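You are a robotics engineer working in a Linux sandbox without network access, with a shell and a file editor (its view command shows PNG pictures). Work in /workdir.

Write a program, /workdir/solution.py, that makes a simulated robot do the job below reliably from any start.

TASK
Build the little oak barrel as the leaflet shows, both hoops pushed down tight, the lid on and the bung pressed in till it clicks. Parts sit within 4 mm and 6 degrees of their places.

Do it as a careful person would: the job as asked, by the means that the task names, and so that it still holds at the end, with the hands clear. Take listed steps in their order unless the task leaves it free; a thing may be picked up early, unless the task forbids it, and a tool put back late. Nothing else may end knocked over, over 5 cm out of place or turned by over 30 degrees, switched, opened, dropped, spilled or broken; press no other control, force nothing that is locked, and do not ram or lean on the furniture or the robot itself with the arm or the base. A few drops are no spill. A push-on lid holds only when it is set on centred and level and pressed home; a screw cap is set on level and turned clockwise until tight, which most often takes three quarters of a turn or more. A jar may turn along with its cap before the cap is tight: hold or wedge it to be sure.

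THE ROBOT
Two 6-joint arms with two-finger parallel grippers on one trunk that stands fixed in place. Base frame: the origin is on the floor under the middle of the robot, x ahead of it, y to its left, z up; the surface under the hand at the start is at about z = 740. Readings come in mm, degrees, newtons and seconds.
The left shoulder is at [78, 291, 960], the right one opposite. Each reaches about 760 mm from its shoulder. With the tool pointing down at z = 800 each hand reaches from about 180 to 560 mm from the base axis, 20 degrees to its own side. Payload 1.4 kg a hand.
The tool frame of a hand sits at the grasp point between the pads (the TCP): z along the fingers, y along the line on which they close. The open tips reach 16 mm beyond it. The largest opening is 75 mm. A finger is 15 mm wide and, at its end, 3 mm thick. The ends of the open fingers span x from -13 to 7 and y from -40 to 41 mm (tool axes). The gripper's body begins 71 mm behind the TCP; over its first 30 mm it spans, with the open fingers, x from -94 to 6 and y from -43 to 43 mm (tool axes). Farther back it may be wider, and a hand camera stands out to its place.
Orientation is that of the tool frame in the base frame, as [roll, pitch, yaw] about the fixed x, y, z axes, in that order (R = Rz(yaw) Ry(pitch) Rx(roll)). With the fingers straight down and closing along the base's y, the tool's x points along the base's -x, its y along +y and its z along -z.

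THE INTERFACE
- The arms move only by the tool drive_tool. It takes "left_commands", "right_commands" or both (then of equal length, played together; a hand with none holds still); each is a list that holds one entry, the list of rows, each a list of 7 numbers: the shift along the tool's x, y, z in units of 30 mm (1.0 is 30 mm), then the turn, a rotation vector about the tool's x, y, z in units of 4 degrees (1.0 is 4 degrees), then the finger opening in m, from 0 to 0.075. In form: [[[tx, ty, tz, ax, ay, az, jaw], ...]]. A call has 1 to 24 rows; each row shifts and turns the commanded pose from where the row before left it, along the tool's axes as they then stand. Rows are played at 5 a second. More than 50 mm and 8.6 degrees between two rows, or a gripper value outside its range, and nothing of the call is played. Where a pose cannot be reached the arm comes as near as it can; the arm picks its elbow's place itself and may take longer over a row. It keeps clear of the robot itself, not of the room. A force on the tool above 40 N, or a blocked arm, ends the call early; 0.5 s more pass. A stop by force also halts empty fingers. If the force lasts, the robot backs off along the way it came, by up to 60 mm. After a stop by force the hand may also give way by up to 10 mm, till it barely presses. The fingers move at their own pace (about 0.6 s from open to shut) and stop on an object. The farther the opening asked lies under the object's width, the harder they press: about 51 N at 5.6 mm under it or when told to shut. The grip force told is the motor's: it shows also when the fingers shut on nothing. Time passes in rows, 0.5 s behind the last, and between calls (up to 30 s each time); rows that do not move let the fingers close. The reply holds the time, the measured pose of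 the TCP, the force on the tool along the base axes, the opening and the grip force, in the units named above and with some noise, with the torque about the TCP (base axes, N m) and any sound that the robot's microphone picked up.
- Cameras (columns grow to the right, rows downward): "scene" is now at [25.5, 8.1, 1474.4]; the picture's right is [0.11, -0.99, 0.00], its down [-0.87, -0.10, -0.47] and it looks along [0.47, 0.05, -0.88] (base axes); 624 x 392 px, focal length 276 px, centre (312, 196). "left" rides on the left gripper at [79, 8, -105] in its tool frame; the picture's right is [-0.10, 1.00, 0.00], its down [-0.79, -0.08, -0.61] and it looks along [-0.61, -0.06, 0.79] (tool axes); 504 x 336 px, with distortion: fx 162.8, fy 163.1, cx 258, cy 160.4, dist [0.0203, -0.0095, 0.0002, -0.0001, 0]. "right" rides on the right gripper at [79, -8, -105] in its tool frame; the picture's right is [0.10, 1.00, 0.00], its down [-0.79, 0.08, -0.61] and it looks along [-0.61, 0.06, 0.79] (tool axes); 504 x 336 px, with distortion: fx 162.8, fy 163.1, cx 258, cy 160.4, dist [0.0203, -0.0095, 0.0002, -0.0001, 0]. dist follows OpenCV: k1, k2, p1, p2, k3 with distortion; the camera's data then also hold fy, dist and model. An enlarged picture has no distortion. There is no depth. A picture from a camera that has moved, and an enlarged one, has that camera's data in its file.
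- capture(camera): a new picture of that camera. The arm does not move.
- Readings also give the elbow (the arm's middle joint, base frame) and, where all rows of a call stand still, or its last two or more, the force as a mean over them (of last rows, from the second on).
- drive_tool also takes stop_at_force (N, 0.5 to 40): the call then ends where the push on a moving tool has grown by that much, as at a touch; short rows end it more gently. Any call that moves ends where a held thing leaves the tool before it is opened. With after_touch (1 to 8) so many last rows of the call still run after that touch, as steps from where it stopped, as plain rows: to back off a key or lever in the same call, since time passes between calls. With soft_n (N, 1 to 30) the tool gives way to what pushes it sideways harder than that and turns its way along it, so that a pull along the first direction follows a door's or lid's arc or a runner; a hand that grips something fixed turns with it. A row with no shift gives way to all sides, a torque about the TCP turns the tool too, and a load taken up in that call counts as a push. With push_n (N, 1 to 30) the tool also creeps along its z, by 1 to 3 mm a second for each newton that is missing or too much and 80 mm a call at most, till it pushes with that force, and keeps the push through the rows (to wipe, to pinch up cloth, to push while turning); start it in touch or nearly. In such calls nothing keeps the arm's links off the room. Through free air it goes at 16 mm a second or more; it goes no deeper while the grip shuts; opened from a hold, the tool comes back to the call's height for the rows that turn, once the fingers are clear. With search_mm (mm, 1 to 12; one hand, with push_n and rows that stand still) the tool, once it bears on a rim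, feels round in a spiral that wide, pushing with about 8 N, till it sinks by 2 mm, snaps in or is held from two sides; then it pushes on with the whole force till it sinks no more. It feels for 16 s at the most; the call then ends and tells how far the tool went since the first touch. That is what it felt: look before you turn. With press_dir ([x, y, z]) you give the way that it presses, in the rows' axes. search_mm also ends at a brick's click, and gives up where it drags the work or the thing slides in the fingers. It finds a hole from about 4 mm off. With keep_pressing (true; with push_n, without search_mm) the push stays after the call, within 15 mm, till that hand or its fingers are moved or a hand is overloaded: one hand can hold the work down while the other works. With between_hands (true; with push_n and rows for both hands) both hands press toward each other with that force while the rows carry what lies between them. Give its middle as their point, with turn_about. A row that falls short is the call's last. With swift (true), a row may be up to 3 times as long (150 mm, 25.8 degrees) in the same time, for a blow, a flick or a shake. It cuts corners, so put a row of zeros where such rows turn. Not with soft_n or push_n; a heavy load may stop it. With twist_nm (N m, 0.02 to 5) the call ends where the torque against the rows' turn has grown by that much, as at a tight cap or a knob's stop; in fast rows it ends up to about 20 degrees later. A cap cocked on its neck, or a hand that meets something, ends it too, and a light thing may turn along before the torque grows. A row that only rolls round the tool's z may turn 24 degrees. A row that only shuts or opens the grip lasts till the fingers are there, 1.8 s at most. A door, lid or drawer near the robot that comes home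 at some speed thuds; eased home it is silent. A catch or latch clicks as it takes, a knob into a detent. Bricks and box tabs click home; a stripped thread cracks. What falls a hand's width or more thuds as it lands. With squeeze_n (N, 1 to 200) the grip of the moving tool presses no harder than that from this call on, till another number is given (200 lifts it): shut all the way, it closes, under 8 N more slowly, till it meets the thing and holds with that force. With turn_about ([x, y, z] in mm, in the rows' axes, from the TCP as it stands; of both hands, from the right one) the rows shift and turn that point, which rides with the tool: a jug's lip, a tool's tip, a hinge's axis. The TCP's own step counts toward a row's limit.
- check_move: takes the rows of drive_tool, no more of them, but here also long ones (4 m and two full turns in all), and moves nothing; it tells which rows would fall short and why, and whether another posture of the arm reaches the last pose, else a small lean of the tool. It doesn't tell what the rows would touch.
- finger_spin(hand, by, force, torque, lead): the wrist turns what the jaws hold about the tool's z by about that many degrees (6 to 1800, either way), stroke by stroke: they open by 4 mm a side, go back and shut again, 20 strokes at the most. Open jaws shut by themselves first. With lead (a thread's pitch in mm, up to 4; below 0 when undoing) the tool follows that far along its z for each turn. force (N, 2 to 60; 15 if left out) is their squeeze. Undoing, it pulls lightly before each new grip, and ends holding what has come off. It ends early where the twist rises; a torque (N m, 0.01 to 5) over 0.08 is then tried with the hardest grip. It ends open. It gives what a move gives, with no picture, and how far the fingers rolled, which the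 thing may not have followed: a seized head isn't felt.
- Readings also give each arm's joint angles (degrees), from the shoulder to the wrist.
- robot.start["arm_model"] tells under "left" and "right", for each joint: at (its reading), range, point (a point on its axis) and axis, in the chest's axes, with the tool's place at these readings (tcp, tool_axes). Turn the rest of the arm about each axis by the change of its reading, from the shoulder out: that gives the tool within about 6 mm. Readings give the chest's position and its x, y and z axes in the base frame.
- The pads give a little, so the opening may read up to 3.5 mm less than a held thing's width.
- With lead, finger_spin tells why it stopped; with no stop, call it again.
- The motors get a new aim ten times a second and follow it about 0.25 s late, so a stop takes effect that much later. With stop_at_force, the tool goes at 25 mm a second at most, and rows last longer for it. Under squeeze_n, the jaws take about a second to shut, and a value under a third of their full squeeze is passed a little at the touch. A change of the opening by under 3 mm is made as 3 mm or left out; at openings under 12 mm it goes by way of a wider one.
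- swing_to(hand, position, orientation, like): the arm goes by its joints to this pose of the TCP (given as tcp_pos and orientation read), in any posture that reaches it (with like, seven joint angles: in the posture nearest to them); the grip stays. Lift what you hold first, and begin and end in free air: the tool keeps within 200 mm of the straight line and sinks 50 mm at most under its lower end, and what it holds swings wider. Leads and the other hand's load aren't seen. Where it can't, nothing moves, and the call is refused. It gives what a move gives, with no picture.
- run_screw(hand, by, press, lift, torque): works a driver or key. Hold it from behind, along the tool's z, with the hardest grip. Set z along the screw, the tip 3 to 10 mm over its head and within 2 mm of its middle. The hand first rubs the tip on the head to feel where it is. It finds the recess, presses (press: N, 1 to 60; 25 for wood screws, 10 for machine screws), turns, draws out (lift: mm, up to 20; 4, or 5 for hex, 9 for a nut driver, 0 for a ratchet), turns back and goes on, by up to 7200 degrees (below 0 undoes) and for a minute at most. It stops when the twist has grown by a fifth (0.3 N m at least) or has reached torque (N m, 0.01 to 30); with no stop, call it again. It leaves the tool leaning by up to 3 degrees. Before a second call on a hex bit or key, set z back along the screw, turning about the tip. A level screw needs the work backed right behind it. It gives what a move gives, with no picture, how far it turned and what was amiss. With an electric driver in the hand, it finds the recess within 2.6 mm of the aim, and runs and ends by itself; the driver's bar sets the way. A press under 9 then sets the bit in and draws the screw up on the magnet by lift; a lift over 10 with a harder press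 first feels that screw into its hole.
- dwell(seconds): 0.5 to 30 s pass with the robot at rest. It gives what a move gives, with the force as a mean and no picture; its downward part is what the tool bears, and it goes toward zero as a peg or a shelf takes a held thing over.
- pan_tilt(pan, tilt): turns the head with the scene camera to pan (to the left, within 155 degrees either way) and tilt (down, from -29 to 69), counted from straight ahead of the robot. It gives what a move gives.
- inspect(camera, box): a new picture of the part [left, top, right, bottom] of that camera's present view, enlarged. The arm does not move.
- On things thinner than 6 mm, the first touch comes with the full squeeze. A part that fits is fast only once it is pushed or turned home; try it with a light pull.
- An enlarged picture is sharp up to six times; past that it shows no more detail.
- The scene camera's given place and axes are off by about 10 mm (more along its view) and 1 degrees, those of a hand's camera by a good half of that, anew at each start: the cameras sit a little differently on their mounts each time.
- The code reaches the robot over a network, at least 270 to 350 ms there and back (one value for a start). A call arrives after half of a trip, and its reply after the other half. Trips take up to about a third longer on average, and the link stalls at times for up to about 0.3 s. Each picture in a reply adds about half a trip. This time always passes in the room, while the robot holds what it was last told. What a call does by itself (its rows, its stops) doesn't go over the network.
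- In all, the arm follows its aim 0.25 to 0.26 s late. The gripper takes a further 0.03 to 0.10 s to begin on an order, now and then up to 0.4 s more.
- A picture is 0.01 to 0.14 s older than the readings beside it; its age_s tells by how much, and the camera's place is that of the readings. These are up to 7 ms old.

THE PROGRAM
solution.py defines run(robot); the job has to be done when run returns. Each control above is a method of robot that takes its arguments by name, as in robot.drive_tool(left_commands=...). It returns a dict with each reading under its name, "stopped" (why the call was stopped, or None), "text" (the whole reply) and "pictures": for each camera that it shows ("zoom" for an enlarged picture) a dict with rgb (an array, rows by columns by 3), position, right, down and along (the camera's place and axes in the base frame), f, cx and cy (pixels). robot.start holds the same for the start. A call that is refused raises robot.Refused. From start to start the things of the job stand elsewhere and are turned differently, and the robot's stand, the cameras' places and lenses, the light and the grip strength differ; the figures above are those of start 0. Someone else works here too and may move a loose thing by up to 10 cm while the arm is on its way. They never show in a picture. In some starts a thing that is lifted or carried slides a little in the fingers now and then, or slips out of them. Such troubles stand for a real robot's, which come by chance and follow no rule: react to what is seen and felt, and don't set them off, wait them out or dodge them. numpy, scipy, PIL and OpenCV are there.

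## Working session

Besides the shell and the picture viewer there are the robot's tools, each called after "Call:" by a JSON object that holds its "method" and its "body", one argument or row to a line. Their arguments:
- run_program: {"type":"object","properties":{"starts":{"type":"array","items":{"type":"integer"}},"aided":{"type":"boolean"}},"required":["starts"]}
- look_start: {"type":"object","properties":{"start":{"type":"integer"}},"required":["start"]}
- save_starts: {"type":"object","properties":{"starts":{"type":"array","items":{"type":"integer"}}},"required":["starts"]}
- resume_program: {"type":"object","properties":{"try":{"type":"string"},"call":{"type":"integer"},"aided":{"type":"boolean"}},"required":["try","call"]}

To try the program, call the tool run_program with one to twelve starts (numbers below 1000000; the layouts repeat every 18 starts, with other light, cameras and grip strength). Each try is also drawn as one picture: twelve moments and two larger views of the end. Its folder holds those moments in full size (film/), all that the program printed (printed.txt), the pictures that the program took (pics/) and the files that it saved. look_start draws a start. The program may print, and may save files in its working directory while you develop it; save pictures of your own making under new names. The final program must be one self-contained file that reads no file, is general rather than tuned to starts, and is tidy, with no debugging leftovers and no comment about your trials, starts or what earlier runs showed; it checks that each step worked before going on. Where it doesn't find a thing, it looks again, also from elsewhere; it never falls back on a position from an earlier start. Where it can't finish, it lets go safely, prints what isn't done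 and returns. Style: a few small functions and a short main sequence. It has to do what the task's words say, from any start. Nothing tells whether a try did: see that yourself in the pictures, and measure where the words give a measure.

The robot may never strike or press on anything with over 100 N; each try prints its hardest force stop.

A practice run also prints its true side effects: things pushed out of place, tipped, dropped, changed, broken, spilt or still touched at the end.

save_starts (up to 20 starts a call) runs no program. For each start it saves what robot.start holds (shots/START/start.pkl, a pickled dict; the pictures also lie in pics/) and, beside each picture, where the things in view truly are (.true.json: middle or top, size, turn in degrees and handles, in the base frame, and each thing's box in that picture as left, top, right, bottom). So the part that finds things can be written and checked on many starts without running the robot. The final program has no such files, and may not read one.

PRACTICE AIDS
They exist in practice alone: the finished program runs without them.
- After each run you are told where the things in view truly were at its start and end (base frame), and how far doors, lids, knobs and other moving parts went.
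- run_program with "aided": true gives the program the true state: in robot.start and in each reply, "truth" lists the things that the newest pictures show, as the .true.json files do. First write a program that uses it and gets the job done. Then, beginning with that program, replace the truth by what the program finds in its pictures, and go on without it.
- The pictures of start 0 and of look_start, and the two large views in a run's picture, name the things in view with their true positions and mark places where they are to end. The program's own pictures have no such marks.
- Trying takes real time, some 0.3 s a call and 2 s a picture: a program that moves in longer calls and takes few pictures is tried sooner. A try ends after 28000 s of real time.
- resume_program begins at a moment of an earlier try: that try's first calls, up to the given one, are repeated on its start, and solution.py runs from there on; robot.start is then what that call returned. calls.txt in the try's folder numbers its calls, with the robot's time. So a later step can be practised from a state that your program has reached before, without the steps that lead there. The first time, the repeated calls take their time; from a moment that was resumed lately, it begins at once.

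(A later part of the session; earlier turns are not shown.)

Call:
{"method": "run_program", "body": {
  "starts": [42,43,44,45,46,47,48,49,51,52,55,54]
}}

```text
start 42: the program ran to its end; ended at 875 s after 520 calls; force stops 0; side effects: none; picture: runs/048_start42/film.png
truly, at the start (base frame, mm): barrel foot middle [482.0, -7.0, 752.0], turned -50.0 degrees; oak stave middle [291.0, -164.0, 751.0], turned -161.0 degrees; oak stave middle [279.0, -243.0, 751.0], turned -153.0 degrees; oak stave middle [276.0, -328.0, 751.0], turned -176.0 degrees; oak stave middle [303.0, -419.0, 751.0], turned 141.0 degrees; oak stave middle [255.0, 83.0, 751.0], turned -133.0 degrees; oak stave middle [257.0, 195.0, 751.0], turned -151.0 degrees; oak stave middle [287.0, 275.0, 751.0], turned 121.0 degrees; oak stave middle [317.0, 377.0, 751.0], turned 178.0 degrees; large hoop middle [455.0, 160.0, 748.0], turned -180.0 degrees; small hoop middle [516.0, 372.0, 748.0], turned -46.0 degrees; barrel lid middle [472.0, -227.0, 755.0], turned -134.0 degrees; cork bung middle [448.0, -358.0, 755.0], turned 57.0 degrees; barrel leaflet middle [703.0, -105.0, 873.0], turned -95.0 degrees
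truly, at the end (base frame, mm): barrel foot middle [347.0, -7.0, 752.0], turned -63.0 degrees; oak stave middle [397.0, -23.0, 824.0], turned -18.0 degrees; oak stave middle [371.0, -54.0, 824.0], turned -63.0 degrees; oak stave middle [331.0, -57.0, 824.0], turned -108.0 degrees; oak stave middle [300.0, -30.0, 824.0], turned -153.0 degrees; oak stave middle [297.0, 10.0, 824.0], turned 162.0 degrees; oak stave middle [394.0, 17.0, 824.0], turned 27.0 degrees; oak stave middle [364.0, 43.0, 824.0], turned 72.0 degrees; oak stave middle [324.0, 40.0, 824.0], turned 117.0 degrees; large hoop middle [347.0, -7.0, 865.0], turned -151.0 degrees; small hoop middle [347.0, -7.0, 890.0], turned 157.0 degrees; barrel lid middle [347.0, -5.0, 912.0], turned -64.0 degrees; cork bung middle [347.0, -5.0, 917.0], turned -93.0 degrees
Trying again: stopped in row 5 (left hand): the held thing left the tool; the commanded pose is now the measured one
Trying again: stopped in row 11 (left hand): the held thing left the tool; the commanded pose is now the measured one
Trying again: the bung is not where it was
The barrel is built.

start 43: the program ran to its end; ended at 227 s after 141 calls; force stops 0; side effects: none; picture: runs/048_start43/film.png
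truly, at the start (base frame, mm): barrel foot middle [460.0, 101.0, 752.0], turned 88.0 degrees; oak stave middle [297.0, -58.0, 751.0], turned -147.0 degrees; oak stave middle [281.0, -140.0, 751.0], turned -155.0 degrees; oak stave middle [282.0, -227.0, 751.0], turned -172.0 degrees; oak stave middle [255.0, -346.0, 751.0], turned 151.0 degrees; oak stave middle [286.0, 171.0, 751.0], turned -144.0 degrees; oak stave middle [302.0, 275.0, 751.0], turned -144.0 degrees; oak stave middle [286.0, 358.0, 751.0], turned 121.0 degrees; oak stave middle [274.0, 498.0, 751.0], turned 138.0 degrees; large hoop middle [503.0, 280.0, 748.0], turned 150.0 degrees; small hoop middle [456.0, 530.0, 748.0], turned -68.0 degrees; barrel lid middle [473.0, -51.0, 755.0], turned 114.0 degrees; cork bung middle [313.0, 66.0, 755.0], turned 28.0 degrees; barrel leaflet middle [709.0, 109.0, 873.0], turned -90.0 degrees
truly, at the end (base frame, mm): barrel foot middle [307.0, 242.0, 767.0], turned 134.0 degrees; oak stave middle [331.0, 9.0, 751.0], turned 95.0 degrees; oak stave middle [336.0, -147.0, 751.0], turned 171.0 degrees; oak stave middle [282.0, -227.0, 751.0], turned -172.0 degrees; oak stave middle [255.0, -346.0, 751.0], turned 151.0 degrees; oak stave middle [286.0, 160.0, 751.0], turned -85.0 degrees; oak stave middle [302.0, 275.0, 751.0], turned -86.0 degrees; oak stave middle [286.0, 358.0, 751.0], turned 121.0 degrees; oak stave middle [274.0, 498.0, 751.0], turned 138.0 degrees; large hoop middle [503.0, 280.0, 748.0], turned 150.0 degrees; small hoop middle [456.0, 530.0, 748.0], turned -68.0 degrees; barrel lid middle [473.0, -51.0, 755.0], turned 114.0 degrees; cork bung middle [418.0, 348.0, 755.0], turned 118.0 degrees; folded teal t-shirt middle [353.0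, -681.0, 771.0], turned -89.0 degrees; folded teal t-shirt middle [344.0, -678.0, 750.0], turned -91.0 degrees
Trying again: the stave is not where it was
Trying again: something is in the way of the left hand
Trying again: something is in the way of the left hand
Trying again: the stave is out of reach
Trying again: the stave is out of reach
Trying again: the stave is out of reach
Not done: foot, staves, large hoop, small hoop, lid, bung

start 44: the program ran to its end; ended at 839 s after 504 calls; force stops 0; side effects: none; picture: runs/048_start44/film.png
truly, at the start (base frame, mm): barrel foot middle [386.0, -11.0, 752.0], turned -119.0 degrees; oak stave middle [318.0, -146.0, 751.0], turned -155.0 degrees; oak stave middle [347.0, -237.0, 751.0], turned -155.0 degrees; oak stave middle [396.0, -322.0, 751.0], turned -179.0 degrees; oak stave middle [386.0, -420.0, 751.0], turned 169.0 degrees; oak stave middle [329.0, 113.0, 751.0], turned -151.0 degrees; oak stave middle [318.0, 202.0, 751.0], turned -149.0 degrees; oak stave middle [343.0, 280.0, 751.0], turned 118.0 degrees; oak stave middle [352.0, 392.0, 751.0], turned 137.0 degrees; large hoop middle [514.0, 159.0, 748.0], turned -180.0 degrees; small hoop middle [602.0, 370.0, 748.0], turned -40.0 degrees; barrel lid middle [519.0, -176.0, 755.0], turned -163.0 degrees; cork bung middle [597.0, -340.0, 755.0], turned 116.0 degrees; barrel leaflet middle [709.0, -75.0, 873.0], turned -90.0 degrees
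truly, at the end (base frame, mm): barrel foot middle [330.0, -1.0, 752.0], turned -113.0 degrees; oak stave middle [378.0, -22.0, 824.0], turned -23.0 degrees; oak stave middle [350.0, -50.0, 824.0], turned -68.0 degrees; oak stave middle [309.0, -50.0, 824.0], turned -113.0 degrees; oak stave middle [281.0, -21.0, 824.0], turned -158.0 degrees; oak stave middle [310.0, 48.0, 824.0], turned 112.0 degrees; oak stave middle [379.0, 19.0, 824.0], turned 22.0 degrees; oak stave middle [350.0, 47.0, 824.0], turned 67.0 degrees; oak stave middle [281.0, 19.0, 824.0], turned 157.0 degrees; large hoop middle [330.0, -1.0, 865.0], turned -154.0 degrees; small hoop middle [330.0, -1.0, 890.0], turned -60.0 degrees; barrel lid middle [331.0, 0.0, 912.0], turned 158.0 degrees; cork bung middle [331.0, -1.0, 917.0], turned 150.0 degrees
The barrel is built.

start 45: the program ran to its end; ended at 924 s after 529 calls; force stops 0; side effects: none; picture: runs/048_start45/film.png
truly, at the start (base frame, mm): barrel foot middle [451.0, 32.0, 752.0], turned 135.0 degrees; oak stave middle [388.0, -96.0, 751.0], turned -151.0 degrees; oak stave middle [270.0, -180.0, 751.0], turned -143.0 degrees; oak stave middle [278.0, -277.0, 751.0], turned -172.0 degrees; oak stave middle [285.0, -399.0, 751.0], turned 131.0 degrees; oak stave middle [261.0, 118.0, 751.0], turned -146.0 degrees; oak stave middle [243.0, 199.0, 751.0], turned -150.0 degrees; oak stave middle [277.0, 290.0, 751.0], turned 133.0 degrees; oak stave middle [263.0, 443.0, 751.0], turned 168.0 degrees; large hoop middle [453.0, 208.0, 748.0], turned 174.0 degrees; small hoop middle [449.0, 376.0, 748.0], turned -88.0 degrees; barrel lid middle [436.0, -217.0, 755.0], turned -87.0 degrees; cork bung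 middle [554.0, -346.0, 755.0], turned 94.0 degrees; barrel leaflet middle [666.0, 57.0, 873.0], turned -89.0 degrees
truly, at the end (base frame, mm): barrel foot middle [325.0, -3.0, 752.0], turned 112.0 degrees; oak stave middle [304.0, -51.0, 824.0], turned -113.0 degrees; oak stave middle [373.0, -23.0, 824.0], turned -23.0 degrees; oak stave middle [345.0, -52.0, 824.0], turned -68.0 degrees; oak stave middle [276.0, -23.0, 824.0], turned -158.0 degrees; oak stave middle [276.0, 18.0, 824.0], turned 157.0 degrees; oak stave middle [374.0, 17.0, 824.0], turned 22.0 degrees; oak stave middle [345.0, 46.0, 824.0], turned 67.0 degrees; oak stave middle [305.0, 46.0, 824.0], turned 112.0 degrees; large hoop middle [325.0, -3.0, 865.0], turned -164.0 degrees; small hoop middle [325.0, -3.0, 890.0], turned 173.0 degrees; barrel lid middle [326.0, -2.0, 912.0], turned -24.0 degrees; cork bung middle [326.0, -3.0, 917.0], turned 126.0 degrees; folded teal t-shirt middle [353.0, -731.0, 771.0], turned -89.0 degrees; folded teal t-shirt middle [344.0, -728.0, 750.0], turned -91.0 degrees
Trying again: the foot is not where it was
The barrel is built.

start 46: the program ran to its end; ended at 937 s after 548 calls; force stops 0; side effects: none; picture: runs/048_start46/film.png
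truly, at the start (base frame, mm): barrel foot middle [453.0, 155.0, 752.0], turned -108.0 degrees; oak stave middle [283.0, 11.0, 751.0], turned -169.0 degrees; oak stave middle [293.0, -87.0, 751.0], turned -152.0 degrees; oak stave middle [268.0, -178.0, 751.0], turned -166.0 degrees; oak stave middle [291.0, -304.0, 751.0], turned 150.0 degrees; oak stave middle [277.0, 241.0, 751.0], turned -158.0 degrees; oak stave middle [261.0, 339.0, 751.0], turned -136.0 degrees; oak stave middle [275.0, 423.0, 751.0], turned 122.0 degrees; oak stave middle [259.0, 515.0, 751.0], turned 172.0 degrees; large hoop middle [493.0, 312.0, 748.0], turned -180.0 degrees; small hoop middle [464.0, 490.0, 748.0], turned 175.0 degrees; barrel lid middle [455.0, -18.0, 755.0], turned -95.0 degrees; cork bung middle [407.0, -190.0, 755.0], turned 13.0 degrees
truly, at the end (base frame, mm): barrel foot middle [338.0, 5.0, 752.0], turned -111.0 degrees; oak stave middle [319.0, -44.0, 824.0], turned -111.0 degrees; oak stave middle [290.0, -16.0, 824.0], turned -156.0 degrees; oak stave middle [387.0, -14.0, 824.0], turned -21.0 degrees; oak stave middle [359.0, -43.0, 824.0], turned -66.0 degrees; oak stave middle [386.0, 27.0, 824.0], turned 24.0 degrees; oak stave middle [357.0, 54.0, 824.0], turned 69.0 degrees; oak stave middle [317.0, 53.0, 824.0], turned 114.0 degrees; oak stave middle [289.0, 24.0, 824.0], turned 159.0 degrees; large hoop middle [338.0, 5.0, 866.0], turned 68.0 degrees; small hoop middle [338.0, 5.0, 890.0], turned 77.0 degrees; barrel lid middle [338.0, 7.0, 912.0], turned -66.0 degrees; cork bung middle [338.0, 7.0, 917.0], turned 38.0 degrees; folded teal t-shirt middle [353.0, -631.0, 771.0], turned -89.0 degrees; folded teal t-shirt middle [344.0, -628.0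, 750.0], turned -91.0 degrees
Trying again: the stave is not where it was
The barrel is built.

start 47: the program ran to its end; ended at 992 s after 581 calls; force stops 0; side effects: none; picture: runs/048_start47/film.png
truly, at the start (base frame, mm): barrel foot middle [291.0, 53.0, 752.0], turned -92.0 degrees; oak stave middle [246.0, -75.0, 751.0], turned -144.0 degrees; oak stave middle [318.0, -183.0, 751.0], turned -148.0 degrees; oak stave middle [295.0, -274.0, 751.0], turned -179.0 degrees; oak stave middle [328.0, -393.0, 751.0], turned 136.0 degrees; oak stave middle [258.0, 158.0, 751.0], turned -151.0 degrees; oak stave middle [268.0, 227.0, 751.0], turned -148.0 degrees; oak stave middle [334.0, 317.0, 751.0], turned 120.0 degrees; oak stave middle [315.0, 400.0, 751.0], turned 166.0 degrees; large hoop middle [453.0, 175.0, 748.0], turned 99.0 degrees; small hoop middle [537.0, 475.0, 748.0], turned -142.0 degrees; barrel lid middle [448.0, -52.0, 755.0], turned 54.0 degrees; cork bung middle [481.0, -234.0, 755.0], turned 142.0 degrees; barrel leaflet middle [645.0, 112.0, 873.0], turned -90.0 degrees
truly, at the end (base frame, mm): barrel foot middle [322.0, 4.0, 752.0], turned -111.0 degrees; oak stave middle [303.0, -45.0, 824.0], turned -111.0 degrees; oak stave middle [371.0, -15.0, 824.0], turned -21.0 degrees; oak stave middle [343.0, -44.0, 824.0], turned -66.0 degrees; oak stave middle [274.0, -17.0, 824.0], turned -156.0 degrees; oak stave middle [370.0, 25.0, 824.0], turned 24.0 degrees; oak stave middle [341.0, 53.0, 824.0], turned 69.0 degrees; oak stave middle [301.0, 52.0, 824.0], turned 114.0 degrees; oak stave middle [273.0, 23.0, 824.0], turned 159.0 degrees; large hoop middle [322.0, 4.0, 865.0], turned 107.0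 degrees; small hoop middle [322.0, 4.0, 890.0], turned 121.0 degrees; barrel lid middle [323.0, 4.0, 912.0], turned 114.0 degrees; cork bung middle [323.0, 4.0, 917.0], turned 164.0 degrees; barrel leaflet middle [645.0, 112.0, 873.0], turned -90.0 degrees; folded teal t-shirt middle [353.0, -731.0, 771.0], turned -89.0 degrees; folded teal t-shirt middle [344.0, -728.0, 750.0], turned -91.0 degrees
Trying again: the stave is not where it was
Trying again: stopped in row 5 (right hand): the held thing left the tool; the commanded pose is now the measured one
Trying again: stopped in row 10 (right hand): the held thing left the tool; the commanded pose is now the measured one
The barrel is built.

start 48: the program ran to its end; ended at 840 s after 486 calls; force stops 0; side effects: none; picture: runs/048_start48/film.png
truly, at the start (base frame, mm): barrel foot middle [476.0, 63.0, 752.0], turned -125.0 degrees; oak stave middle [259.0, -68.0, 751.0], turned -156.0 degrees; oak stave middle [277.0, -148.0, 751.0], turned -152.0 degrees; oak stave middle [247.0, -218.0, 751.0], turned -176.0 degrees; oak stave middle [284.0, -358.0, 751.0], turned 129.0 degrees; oak stave middle [275.0, 156.0, 751.0], turned -164.0 degrees; oak stave middle [264.0, 289.0, 751.0], turned -158.0 degrees; oak stave middle [275.0, 373.0, 751.0], turned 122.0 degrees; oak stave middle [315.0, 466.0, 751.0], turned 161.0 degrees; large hoop middle [460.0, 259.0, 748.0], turned -162.0 degrees; small hoop middle [527.0, 430.0, 748.0], turned 7.0 degrees; barrel lid middle [465.0, -109.0, 755.0], turned -26.0 degrees; cork bung middle [437.0, -291.0, 755.0], turned -15.0 degrees; barrel leaflet middle [699.0, 84.0, 873.0], turned -95.0 degrees
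truly, at the end (base frame, mm): barrel foot middle [336.0, -3.0, 752.0], turned -112.0 degrees; oak stave middle [316.0, -51.0, 824.0], turned -112.0 degrees; oak stave middle [385.0, -23.0, 824.0], turned -22.0 degrees; oak stave middle [357.0, -51.0, 824.0], turned -67.0 degrees; oak stave middle [288.0, -23.0, 824.0], turned -157.0 degrees; oak stave middle [385.0, 18.0, 824.0], turned 23.0 degrees; oak stave middle [356.0, 46.0, 824.0], turned 68.0 degrees; oak stave middle [316.0, 46.0, 824.0], turned 113.0 degrees; oak stave middle [288.0, 17.0, 824.0], turned 158.0 degrees; large hoop middle [336.0, -3.0, 865.0], turned -139.0 degrees; small hoop middle [336.0, -3.0, 890.0], turned -92.0 degrees; barrel lid middle [337.0, -2.0, 912.0], turned -67.0 degrees; cork bung middle [337.0, -2.0, 917.0], turned 10.0 degrees; folded teal t-shirt middle [353.0, -681.0, 771.0], turned -89.0 degrees; folded teal t-shirt middle [344.0, -678.0, 750.0], turned -91.0 degrees
The barrel is built.

start 49: the program ran to its end; ended at 858 s after 494 calls; force stops 0; side effects: none; picture: runs/048_start49/film.png
truly, at the start (base frame, mm): barrel foot middle [471.0, 76.0, 752.0], turned -42.0 degrees; oak stave middle [343.0, -66.0, 751.0], turned -149.0 degrees; oak stave middle [329.0, -143.0, 751.0], turned -153.0 degrees; oak stave middle [299.0, -237.0, 751.0], turned -172.0 degrees; oak stave middle [313.0, -340.0, 751.0], turned 136.0 degrees; oak stave middle [308.0, 208.0, 751.0], turned -154.0 degrees; oak stave middle [304.0, 280.0, 751.0], turned -149.0 degrees; oak stave middle [341.0, 369.0, 751.0], turned 117.0 degrees; oak stave middle [390.0, 493.0, 751.0], turned -173.0 degrees; large hoop middle [508.0, 255.0, 748.0], turned 179.0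 degrees; small hoop middle [625.0, 418.0, 748.0], turned -10.0 degrees; barrel lid middle [485.0, -173.0, 755.0], turned -176.0 degrees; cork bung middle [487.0, -317.0, 755.0], turned 178.0 degrees
truly, at the end (base frame, mm): barrel foot middle [326.0, 10.0, 752.0], turned -67.0 degrees; oak stave middle [306.0, -39.0, 824.0], turned -112.0 degrees; oak stave middle [375.0, -10.0, 824.0], turned -22.0 degrees; oak stave middle [347.0, -38.0, 824.0], turned -67.0 degrees; oak stave middle [278.0, -10.0, 824.0], turned -157.0 degrees; oak stave middle [375.0, 30.0, 824.0], turned 23.0 degrees; oak stave middle [346.0, 59.0, 824.0], turned 68.0 degrees; oak stave middle [306.0, 59.0, 824.0], turned 113.0 degrees; oak stave middle [278.0, 30.0, 824.0], turned 158.0 degrees; large hoop middle [326.0, 10.0, 866.0], turned -158.0 degrees; small hoop middle [326.0, 10.0, 890.0], turned -92.0 degrees; barrel lid middle [327.0, 10.0, 912.0], turned 157.0 degrees; cork bung middle [327.0, 10.0, 917.0], turned -122.0 degrees; folded teal t-shirt middle [403.0, -681.0, 771.0], turned -89.0 degrees; folded teal t-shirt middle [394.0, -678.0, 750.0], turned -91.0 degrees
The barrel is built.

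start 51: the program ran to its end; ended at 831 s after 485 calls; force stops 0; side effects: none; picture: runs/048_start51/film.png
truly, at the start (base frame, mm): barrel foot middle [273.0, -37.0, 752.0], turned -7.0 degrees; oak stave middle [304.0, -159.0, 751.0], turned -163.0 degrees; oak stave middle [273.0, -242.0, 751.0], turned -151.0 degrees; oak stave middle [248.0, -328.0, 751.0], turned -167.0 degrees; oak stave middle [275.0, -406.0, 751.0], turned 152.0 degrees; oak stave middle [270.0, 93.0, 751.0], turned -154.0 degrees; oak stave middle [317.0, 193.0, 751.0], turned -154.0 degrees; oak stave middle [243.0, 278.0, 751.0], turned 118.0 degrees; oak stave middle [271.0, 354.0, 751.0], turned 166.0 degrees; large hoop middle [462.0, 60.0, 748.0], turned 163.0 degrees; small hoop middle [458.0, 360.0, 748.0], turned -85.0 degrees; barrel lid middle [474.0, -214.0, 755.0], turned -110.0 degrees; cork bung middle [414.0, -536.0, 755.0], turned 64.0 degrees
truly, at the end (base frame, mm): barrel foot middle [321.0, -2.0, 752.0], turned -23.0 degrees; oak stave middle [370.0, -22.0, 824.0], turned -23.0 degrees; oak stave middle [341.0, -50.0, 824.0], turned -68.0 degrees; oak stave middle [301.0, -50.0, 824.0], turned -113.0 degrees; oak stave middle [273.0, -21.0, 824.0], turned -158.0 degrees; oak stave middle [342.0, 47.0, 824.0], turned 67.0 degrees; oak stave middle [370.0, 18.0, 824.0], turned 22.0 degrees; oak stave middle [302.0, 47.0, 824.0], turned 112.0 degrees; oak stave middle [273.0, 19.0, 824.0], turned 157.0 degrees; large hoop middle [321.0, -2.0, 865.0], turned -175.0 degrees; small hoop middle [321.0, -2.0, 890.0], turned 173.0 degrees; barrel lid middle [322.0, -2.0, 912.0], turned -68.0 degrees; cork bung middle [322.0, -2.0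, 917.0], turned -95.0 degrees
The barrel is built.

start 52: the program ran to its end; ended at 1035 s after 603 calls; force stops 0; side effects: none; picture: runs/048_start52/film.png
truly, at the start (base frame, mm): barrel foot middle [456.0, -64.0, 752.0], turned -99.0 degrees; oak stave middle [275.0, 69.0, 751.0], turned -118.0 degrees; oak stave middle [281.0, -121.0, 751.0], turned -174.0 degrees; oak stave middle [252.0, -234.0, 751.0], turned -172.0 degrees; oak stave middle [263.0, -309.0, 751.0], turned 155.0 degrees; oak stave middle [257.0, 191.0, 751.0], turned -159.0 degrees; oak stave middle [266.0, 302.0, 751.0], turned -151.0 degrees; oak stave middle [275.0, 373.0, 751.0], turned 122.0 degrees; oak stave middle [335.0, 510.0, 751.0], turned 160.0 degrees; large hoop middle [460.0, 216.0, 748.0], turned 161.0 degrees; small hoop middle [541.0, 484.0, 748.0], turned 24.0 degrees; barrel lid middle [454.0, -238.0, 755.0], turned 68.0 degrees; cork bung middle [296.0, -391.0, 755.0], turned -96.0 degrees; barrel leaflet middle [664.0, 4.0, 873.0], turned -93.0 degrees
truly, at the end (base frame, mm): barrel foot middle [326.0, -6.0, 752.0], turned -113.0 degrees; oak stave middle [347.0, 43.0, 824.0], turned 67.0 degrees; oak stave middle [346.0, -54.0, 824.0], turned -68.0 degrees; oak stave middle [305.0, -54.0, 824.0], turned -113.0 degrees; oak stave middle [277.0, -25.0, 824.0], turned -158.0 degrees; oak stave middle [375.0, -26.0, 824.0], turned -23.0 degrees; oak stave middle [375.0, 14.0, 824.0], turned 22.0 degrees; oak stave middle [307.0, 43.0, 824.0], turned 112.0 degrees; oak stave middle [278.0, 15.0, 824.0], turned 157.0 degrees; large hoop middle [326.0, -5.0, 865.0], turned -170.0 degrees; small hoop middle [326.0, -5.0,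 890.0], turned -29.0 degrees; barrel lid middle [327.0, -6.0, 912.0], turned 112.0 degrees; cork bung middle [327.0, -6.0, 917.0], turned 112.0 degrees; folded teal t-shirt middle [353.0, -681.0, 771.0], turned -89.0 degrees; folded teal t-shirt middle [344.0, -678.0, 750.0], turned -91.0 degrees
Trying again: stopped in row 10 (left hand): the held thing left the tool; the commanded pose is now the measured one
Trying again: stopped in row 4 (left hand): the held thing left the tool; the commanded pose is now the measured one
Trying again: stopped in row 6 (left hand): the held thing left the tool; the commanded pose is now the measured one
The barrel is built.

start 55: the program ran to its end; ended at 840 s after 494 calls; force stops 0; side effects: none; picture: runs/048_start55/film.png
truly, at the start (base frame, mm): barrel foot middle [377.0, -24.0, 752.0], turned -180.0 degrees; oak stave middle [284.0, -167.0, 751.0], turned -154.0 degrees; oak stave middle [243.0, -242.0, 751.0], turned -152.0 degrees; oak stave middle [249.0, -320.0, 751.0], turned -173.0 degrees; oak stave middle [319.0, -450.0, 751.0], turned 169.0 degrees; oak stave middle [291.0, 106.0, 751.0], turned -151.0 degrees; oak stave middle [267.0, 181.0, 751.0], turned -145.0 degrees; oak stave middle [278.0, 265.0, 751.0], turned 119.0 degrees; oak stave middle [282.0, 379.0, 751.0], turned 160.0 degrees; large hoop middle [476.0, 134.0, 748.0], turned 177.0 degrees; small hoop middle [485.0, 294.0, 748.0], turned 168.0 degrees; barrel lid middle [458.0, -229.0, 755.0], turned -79.0 degrees; cork bung middle [567.0, -275.0, 755.0], turned 42.0 degrees; barrel leaflet middle [681.0, 3.0, 873.0], turned -88.0 degrees
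truly, at the end (base frame, mm): barrel foot middle [321.0, 4.0, 752.0], turned 159.0 degrees; oak stave middle [370.0, -14.0, 824.0], turned -21.0 degrees; oak stave middle [343.0, -43.0, 824.0], turned -66.0 degrees; oak stave middle [302.0, -45.0, 824.0], turned -111.0 degrees; oak stave middle [273.0, -17.0, 824.0], turned -156.0 degrees; oak stave middle [272.0, 23.0, 824.0], turned 159.0 degrees; oak stave middle [369.0, 26.0, 824.0], turned 24.0 degrees; oak stave middle [339.0, 54.0, 824.0], turned 69.0 degrees; oak stave middle [299.0, 53.0, 824.0], turned 114.0 degrees; large hoop middle [321.0, 5.0, 865.0], turned -161.0 degrees; small hoop middle [321.0, 5.0, 890.0], turned 70.0 degrees; barrel lid middle [321.0, 6.0, 912.0], turned -21.0 degrees; cork bung middle [321.0, 6.0, 917.0], turned 56.0 degrees
The barrel is built.

start 54: the program ran to its end; ended at 785 s after 451 calls; force stops 0; side effects: none; picture: runs/048_start54/film.png
truly, at the start (base frame, mm): barrel foot middle [521.0, 122.0, 752.0], turned 107.0 degrees; oak stave middle [401.0, -5.0, 751.0], turned -153.0 degrees; oak stave middle [416.0, -94.0, 751.0], turned -151.0 degrees; oak stave middle [432.0, -176.0, 751.0], turned -178.0 degrees; oak stave middle [344.0, -257.0, 751.0], turned 152.0 degrees; oak stave middle [378.0, 261.0, 751.0], turned -160.0 degrees; oak stave middle [381.0, 339.0, 751.0], turned -146.0 degrees; oak stave middle [393.0, 419.0, 751.0], turned 120.0 degrees; oak stave middle [417.0, 540.0, 751.0], turned 150.0 degrees; large hoop middle [560.0, 312.0, 748.0], turned 173.0 degrees; small hoop middle [626.0, 507.0, 748.0], turned 6.0 degrees; barrel lid middle [570.0, -55.0, 755.0], turned 2.0 degrees; cork bung middle [462.0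, -398.0, 755.0], turned 97.0 degrees; folded teal t-shirt middle [453.0, -631.0, 771.0], turned -89.0 degrees; folded teal t-shirt middle [444.0, -628.0, 750.0], turned -91.0 degrees
truly, at the end (base frame, mm): barrel foot middle [322.0, 1.0, 752.0], turned 113.0 degrees; oak stave middle [374.0, -20.0, 824.0], turned -22.0 degrees; oak stave middle [498.0, -212.0, 760.0], turned -26.0 degrees; oak stave middle [344.0, -51.0, 824.0], turned -67.0 degrees; oak stave middle [301.0, -51.0, 824.0], turned -112.0 degrees; oak stave middle [373.0, 23.0, 824.0], turned 23.0 degrees; oak stave middle [342.0, 53.0, 824.0], turned 68.0 degrees; oak stave middle [300.0, 52.0, 824.0], turned 113.0 degrees; oak stave middle [270.0, 22.0, 824.0], turned 158.0 degrees; large hoop middle [560.0, 312.0, 748.0], turned 173.0 degrees; small hoop middle [626.0, 507.0, 748.0], turned 6.0 degrees; barrel lid middle [570.0, -55.0, 755.0], turned 2.0 degrees; cork bung middle [462.0, -398.0, 755.0], turned 97.0 degrees; folded teal t-shirt middle [453.0, -631.0, 771.0], turned -89.0 degrees; folded teal t-shirt middle [444.0, -628.0, 750.0], turned -91.0 degrees
Trying again: the stave is not where it was
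Trying again: stopped in row 5 (right hand): the held thing left the tool; the commanded pose is now the measured one
Trying again: the stave is not where it was
Trying again: the stave is not where it was
Trying again: the stave is not where it was
Trying again: the stave is not where it was
Trying again: the stave is not where it was
Not done: staves, large hoop, small hoop, lid, bung
```

```bash
cd /workdir; ls; ls dev; wc -l dev/*.py | tail -40; ls runs | tail -20
```

```text
dev
mont.py
pics
runs
shots
solution.py
start0
b1.py
c1.py
c2.py
c3.py
c4.py
c5.py
cal4.pkl
chaos.py
col.py
core.py
cov.py
dbg.py
drops.py
e1.py
e10.py
e11.py
e2.py
e3.py
e4.py
e5.py
e6.py
e7.py
e8.py
e9.py
ed.py
f1.py
f2.py
f3.py
f4.py
f5.py
f6.py
final.sh
find.py
full.py
g1.py
h1.py
h2.py
h3.py
h4.py
head.py
hull.py
job.py
kin0.py
l1.py
l2.py
lib.py
m1.py
main.py
mk.sh
move0.py
off.py
old
p1.py
p2.py
p3.py
p4.py
parts.py
plan.py
probe.py
res.py
res.sh
resume_main.py
rig.py
s1.py
s2.py
s3.py
shape.py
t1.py
t10.py
t11.py
t12.py
t13.py
t14.py
t15.py
t16.py
t2.py
t3.py
t4.py
t5.py
t6.py
t7.py
t8.py
t9.py
undefined.py
vis.py
w4.pkl
wb.py
world.py
    32 dev/lib.py
    13 dev/m1.py
    22 dev/main.py
   105 dev/move0.py
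     5 dev/off.py
     9 dev/p1.py
    24 dev/p2.py
    25 dev/p3.py
    31 dev/p4.py
    47 dev/parts.py
   250 dev/plan.py
    23 dev/probe.py
    30 dev/res.py
    21 dev/resume_main.py
   128 dev/rig.py
    10 dev/s1.py
    16 dev/s2.py
    26 dev/s3.py
    55 dev/shape.py
     7 dev/t1.py
    15 dev/t10.py
    19 dev/t11.py
     5 dev/t12.py
    39 dev/t13.py
    12 dev/t14.py
    31 dev/t15.py
    12 dev/t16.py
    18 dev/t2.py
     7 dev/t3.py
    29 dev/t4.py
    14 dev/t5.py
    25 dev/t6.py
    11 dev/t7.py
    11 dev/t8.py
     5 dev/t9.py
    13 dev/undefined.py
   134 dev/vis.py
    16 dev/wb.py
   189 dev/world.py
  3134 total
044_start37
044_start38
044_start39
044_start40
044_start41
045_start37
046_start37
047_start33
048_start42
048_start43
048_start44
048_start45
048_start46
048_start47
048_start48
048_start49
048_start51
048_start52
048_start54
048_start55
```

```bash
cd /workdir/dev; cat head.py core.py world.py
```

```text
"""Builds the oak barrel: foot, eight staves, large hoop, small hoop, lid and bung.

The arms' readings are some millimetres and degrees off, so every picture is used to fit the outlines of the parts
and of the fingers, and one Kalman filter keeps the errors of arms and cameras together with the parts' poses.
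Lengths are in mm, angles in degrees, and poses are 4 x 4 matrices in the base frame unless another is named.
"""
import numpy as np
import cv2
from scipy.spatial.distance import cdist
from scipy.spatial.transform import Rotation as Rot


# ---- Poses and the arms' kinematics

SIDE = {'left': 1, 'right': -1}
Q_LOW = np.array([-148, -88, 2, -88, 2, -118.])
Q_HIGH = np.array([173, 118, 175, 88, 178, 118.])
TABLE = 740.


def unit(v):
    v = np.asarray(v, float)
    return v / np.linalg.norm(v, axis=-1, keepdims=True)


def pose(R=np.eye(3), p=(0, 0, 0)):
    T = np.eye(4)
    T[:3, :3], T[:3, 3] = R, p
    return T


def shift(x=0., y=0., z=0.):
    return pose(p=(x, y, z))


def turn(axis, degrees):
    c, s = np.cos(np.radians(degrees)), np.sin(np.radians(degrees))
    i, j = {'x': (1, 2), 'y': (2, 0), 'z': (0, 1)}[axis]
    T = np.eye(4)
    T[i, i], T[i, j], T[j, i], T[j, j] = c, -s, s, c
    return T


def inv(T):
    return pose(T[:3, :3].T, -T[:3, :3].T @ T[:3, 3])


def apply(T, points):
    return np.asarray(points, float) @ T[:3, :3].T + T[:3, 3]


def to_vec(T):
    """Shift in mm and rotation vector in degrees."""
    return np.r_[T[:3, 3], np.degrees(Rot.from_matrix(T[:3, :3]).as_rotvec())]


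def from_vec(v):
    return pose(cv2.Rodrigues(np.radians(np.asarray(v[3:6], float)))[0], v[:3])


def links(hand, q):
    s = SIDE[hand]
    shoulder = shift(60, 300 * s, 960) @ turn('z', -s * q[0]) @ shift(20)
    elbow = shoulder @ turn('y', q[1]) @ shift(z=264)
    wrist = elbow @ turn('y', q[2]) @ shift(-60, 0, 245)
    palm = wrist @ turn('y', q[3]) @ shift(z=74) @ turn('x', s * (90 - q[4])) @ turn('z', -s * q[5])
    return shoulder, elbow, wrist, palm, palm @ shift(44, 0, 166.3)


def fk(hand, q):
    return links(hand, q)[-1]


def ik(hand, T):
    s = SIDE[hand]
    w = apply(T, (-44, 0, -166.3)) - (60, 300 * s, 960)
    yaw = np.degrees(np.arctan2(w[1], w[0]))
    z = turn('z', -yaw)[:3, :3] @ T[:3, 2]
    pitch = np.arctan2(z[0], z[2]) % (2 * np.pi)
    r, h = np.hypot(w[0], w[1]) - 20 - 74 * np.sin(pitch), w[2] - 74 * np.cos(pitch)
    fore, d = np.hypot(60, 245), np.hypot(r, h)
    c = (d * d - 264 ** 2 - fore ** 2) / (2 * 264 * fore)
    if abs(c) > 1:
        return None
    bend = np.arccos(c)
    q2 = np.degrees(np.arctan2(r, h) - np.arctan2(fore * np.sin(bend), 264 + fore * np.cos(bend)))
    q3 = np.degrees(bend + np.arctan2(60, 245))
    q = np.array([-s * yaw, q2, q3, np.degrees(pitch) - q2 - q3, 90 + s * np.degrees(np.arcsin(z[1])), 0])
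    x = fk(hand, q)[:3, :3].T @ T[:3, 0]
    q[5] = -s * np.degrees(np.arctan2(x[1], x[0]))
    return q


def margin(hand, T):
    q = ik(hand, T)
    if q is None:
        return -99.
    return min((q - Q_LOW).min(), (Q_HIGH - q).min(), q[2] - 25)


def cam_in_tool(hand):
    s = SIDE[hand]
    along = unit([-.609, -.0597 * s, .791])
    right = unit(np.cross(np.cross(along, [-.0976 * s, .995, 0]), along))
    return pose(np.c_[right, np.cross(along, right), along], (79, 8 * s, -105.5))


def down(x, y, z, yaw=0., pitch=0.):
    """Fingers down with the camera behind them, heading yaw, and swung forward by pitch."""
    return shift(x, y, z) @ turn('z', yaw) @ turn('y', 180 - pitch)


def between(A, B, t):
    v = to_vec(inv(A) @ B)
    return A @ from_vec(v * t)


# ---- The estimate of where everything is

JOINT_AXES = 'zyyyxz'


def joint_steps(hand, q):
    s = SIDE[hand]
    return [turn('z', -s * q[0]), shift(20) @ turn('y', q[1]), shift(z=264) @ turn('y', q[2]),
            shift(-60, 0, 245) @ turn('y', q[3]), shift(z=74) @ turn('x', s * (90 - q[4])), turn('z', -s * q[5])]


class World:
    """Where everything truly is: one Kalman filter over the errors of the arms and cameras and the poses of the parts."""

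    def __init__(self):
        self.local, self.parent, self.slot, self.P = {}, {}, {}, np.zeros((0, 0))
        self.q, self.gap, self.head, self.lifted = {}, {}, np.eye(4), set()
        self.mat, self.leaflet, self.tried = None, np.zeros((0, 4)), []
        self.add('scene', np.eye(4), [8, 8, 12, 1, 1, 1])
        for hand in SIDE:
            self.add(hand + ' base', np.eye(4), [8, 8, 8, 1, 1, 1])
            for i, axis in enumerate(JOINT_AXES):
                self.add(f'{hand} {i}', np.eye(4), [1, 1, 1] + [2 if a == axis else .2 for a in 'xyz'])
            self.add(hand + ' play', np.eye(4), PLAY)
            self.add(hand + ' camera', np.eye(4), [5, 5, 8, .8, .8, .8])

    def add(self, name, T, spread, axes=np.eye(3)):
        if name not in self.slot:
            self.slot[name] = slice(len(self.P), len(self.P) + 6)
            self.P = np.pad(self.P, (0, 6))
        self.local[name] = T
        self.P[self.slot[name]] = self.P[:, self.slot[name]] = 0
        self.loosen(name, spread, axes)

    def loosen(self, name, spread, axes=np.eye(3), pivot=(0, 0, 0)):
        A = np.block([[axes, np.radians(np.cross(pivot, axes.T).T)], [0 * axes, axes]]) * spread
        self.P[self.slot[name], self.slot[name]] += A @ A.T

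    def put(self, name, T, spread, parent=None):
        """Sets a part at the pose T, with that spread along and about the base's axes, riding on parent."""
        self.add(name, inv(self.pose(parent)) @ T, spread, T[:3, :3].T)
        self.parent[name] = parent

    def turn_over(self, name, D):
        """Gives a symmetric part the frame that lies turned by D from its present one."""
        A = np.kron(np.eye(2), D[:3, :3].T)
        self.P[self.slot[name]] = A @ self.P[self.slot[name]]
        self.P[:, self.slot[name]] = self.P[:, self.slot[name]] @ A.T
        self.local[name] = self.local[name] @ D

    def attach(self, name, parent):
        """Lets a part ride on another thing from now on, keeping what is known of where it is."""
        (T, old), (N, new) = self.chain(name), self.chain(parent)
        rows = np.zeros((6, len(self.P)))
        for sign, frames in ((1, old), (-1, new)):
            for frame, F in frames:
                D = inv(T) @ F
                R, lever = D[:3, :3], np.radians(np.cross(D[:3, 3], D[:3, :3].T).T)
                rows[:, self.slot[frame]] += sign * np.block([[R, lever], [0 * R, R]])
        self.P[self.slot[name]] = rows @ self.P
        self.P[:, self.slot[name]] = self.P @ rows.T
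        self.local[name], self.parent[name] = inv(N) @ T, parent

    def moved(self, hand, q, gap):
        keep = np.exp(-(np.abs(q - self.q.get(hand, q)).max() / 40) ** .7)
        name = hand + ' play'
        self.local[name] = from_vec(keep * to_vec(self.local[name]))
        self.P[self.slot[name]] *= keep
        self.P[:, self.slot[name]] *= keep
        self.loosen(name, np.sqrt(1 - keep ** 2) * np.array(PLAY))
        self.q[hand], self.gap[hand] = q, gap

    def chain(self, name, q=None):
        """The pose of a hand, camera or part, and the uncertain frames that it hangs on."""
        if name is None:
            return np.eye(4), []
        if name in SIDE:
            steps = list(zip([f'{name} {i}' for i in range(6)], joint_steps(name, self.q[name] if q is None else q)))
            steps.insert(4, (name + ' play', np.eye(4)))
            T, frames = np.eye(4), []
            for frame, step in [(name + ' base', shift(60, 300 * SIDE[name], 960))] + steps:
                T = T @ step @ self.local[frame]
                frames.append((frame, T))
            return T @ shift(44, 0, 166.3), frames
        if name == 'scene':
            T, frames = self.head, []
        elif name.endswith(' camera'):
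            T, frames = self.chain(name[:-7])
            T = T @ cam_in_tool(name[:-7])
        else:
            T, frames = self.chain(self.parent[name])
        T = T @ self.local[name]
        return T, frames + [(name, T)]

    def pose(self, name):
        return self.chain(name)[0]

    def points(self, name):
        return apply(self.pose(name), POINTS[kind_of(name)])

    def on(self, parent):
        return [n for n, p in self.parent.items() if p == parent]

    def reading_for(self, hand, T):
        """The pose that the hand must read to be truly at T."""
        R = T
        for _ in range(3):
            q = ik(hand, R)
            if q is None:
                break
            R = R @ inv(self.chain(hand, q)[0]) @ T
        return R

    def things(self, sought):
        """All meshes with their poses and the frames they hang on, those sought first."""
        out = []
        for name in list(sought) + [n for n in [*self.parent, *SIDE] if n not in sought]:
            T, frames = self.chain(name)
            if name in SIDE:
                out += [(name, mesh, T @ shift(y=s * self.gap[name] / 2), frames) for s, mesh in FINGERS.items()]
            else:
                out += [(name, mesh, T, frames) for mesh in SHAPES[kind_of(name)]]
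        for hand in SIDE:
            frames = dict(self.chain(hand)[1])
            out += [(None, mesh, frames[f'{hand} {i}'], []) for i, mesh in LIMBS]
        return out

    def measure(self, view, camera, sought):
        """The visible outline points of the things sought, their owners, and how they shift with each unknown."""
        C, own = self.chain(camera)
        things = self.things(sought)
        E = edges(view, [(m, inv(C) @ T) for _, m, T, _ in things], sum(t[0] in sought for t in things))
        J = np.zeros((len(E), len(self.P)))
        for k, (_, _, T, frames) in enumerate(things):
            on = E[:, 0] == k
            if not on.any():
                continue
            P = apply(T, E[on, 1:4])
            c, n = apply(inv(C), P), E[on, 6:8]
            g = np.c_[n, -(n * c[:, :2]).sum(1) / c[:, 2]] * view.f / c[:, 2:] @ C[:3, :3].T
            for sign, group in ((1, frames), (-1, own)):
                for name, F in group:
                    a = g @ F[:3, :3]
                    J[on, self.slot[name]] += sign * np.c_[a, np.radians(np.cross(apply(inv(F), P), a))]
        return E, np.array([things[int(k)][0] for k in E[:, 0]]), J

    def fit(self, view, camera, sought, reach=None):
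        """Lays the outlines on the picture. Returns the new frames and covariance, and the share of each outline found."""
        before, x, P = dict(self.local), np.zeros(len(self.P)), self.P
        for last in range(14):
            E, owner, J = self.measure(view, camera, sought)
            if len(E) < 10:
                break
            if reach is None:
                reach = np.clip(2.5 * np.percentile(np.sqrt((J @ self.P * J).sum(1)), 80), 6, 70)
            d = match(view, E, reach)
            ok = np.isfinite(d)
            used = np.abs(J).max(0) > 1e-9
            A, d, step = J[ok][:, used], d[ok], np.zeros(len(x))
            for scale in np.geomspace(reach, max(reach / 6, .5), 6):
                w = (1 + ((d - A @ step[used]) / scale) ** 2) ** -2 / max(reach / 2, 1.5) ** 2
                H = A.T @ (A * w[:, None])
                gain = self.P[:, used] @ np.linalg.inv(np.eye(len(H)) + H @ self.P[np.ix_(used, used)])
                step = gain @ (A.T @ (w * (d + A @ x[used]))) - x
            x, P = x + step, self.P - gain @ H @ self.P[used]
            self.local = {n: T @ from_vec(x[self.slot[n]]) for n, T in before.items()}
            if reach <= 3:
                break
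            reach = max(reach * .65, 3)
        E, owner, _ = self.measure(view, camera, sought)
        good, counts = (np.abs(match(view, E, 3)) < 1.2, telling(view, E)) if len(E) else np.zeros((2, 0), bool)
        share = {n: good[counts & (owner == n)].mean() if (counts & (owner == n)).sum() >= 12 else None for n in sought}
        after, self.local = self.local, before
        return after, (P + P.T) / 2, share

    def see(self, view, camera, sought, least=.5):
        """Updates the filter from a picture, leaving out the things that aren't where they were thought. Returns the shares found."""
        sought, shares = list(sought), {}
        while sought:
            local, P, share = self.fit(view, camera, sought)
            shares.update(share)
            poor = [n for n in sought if share[n] is not None and share[n] < least]
            if not poor:
                self.local, self.P = local, P
                break
            sought = [n for n in sought if n not in poor]
        return shares
```

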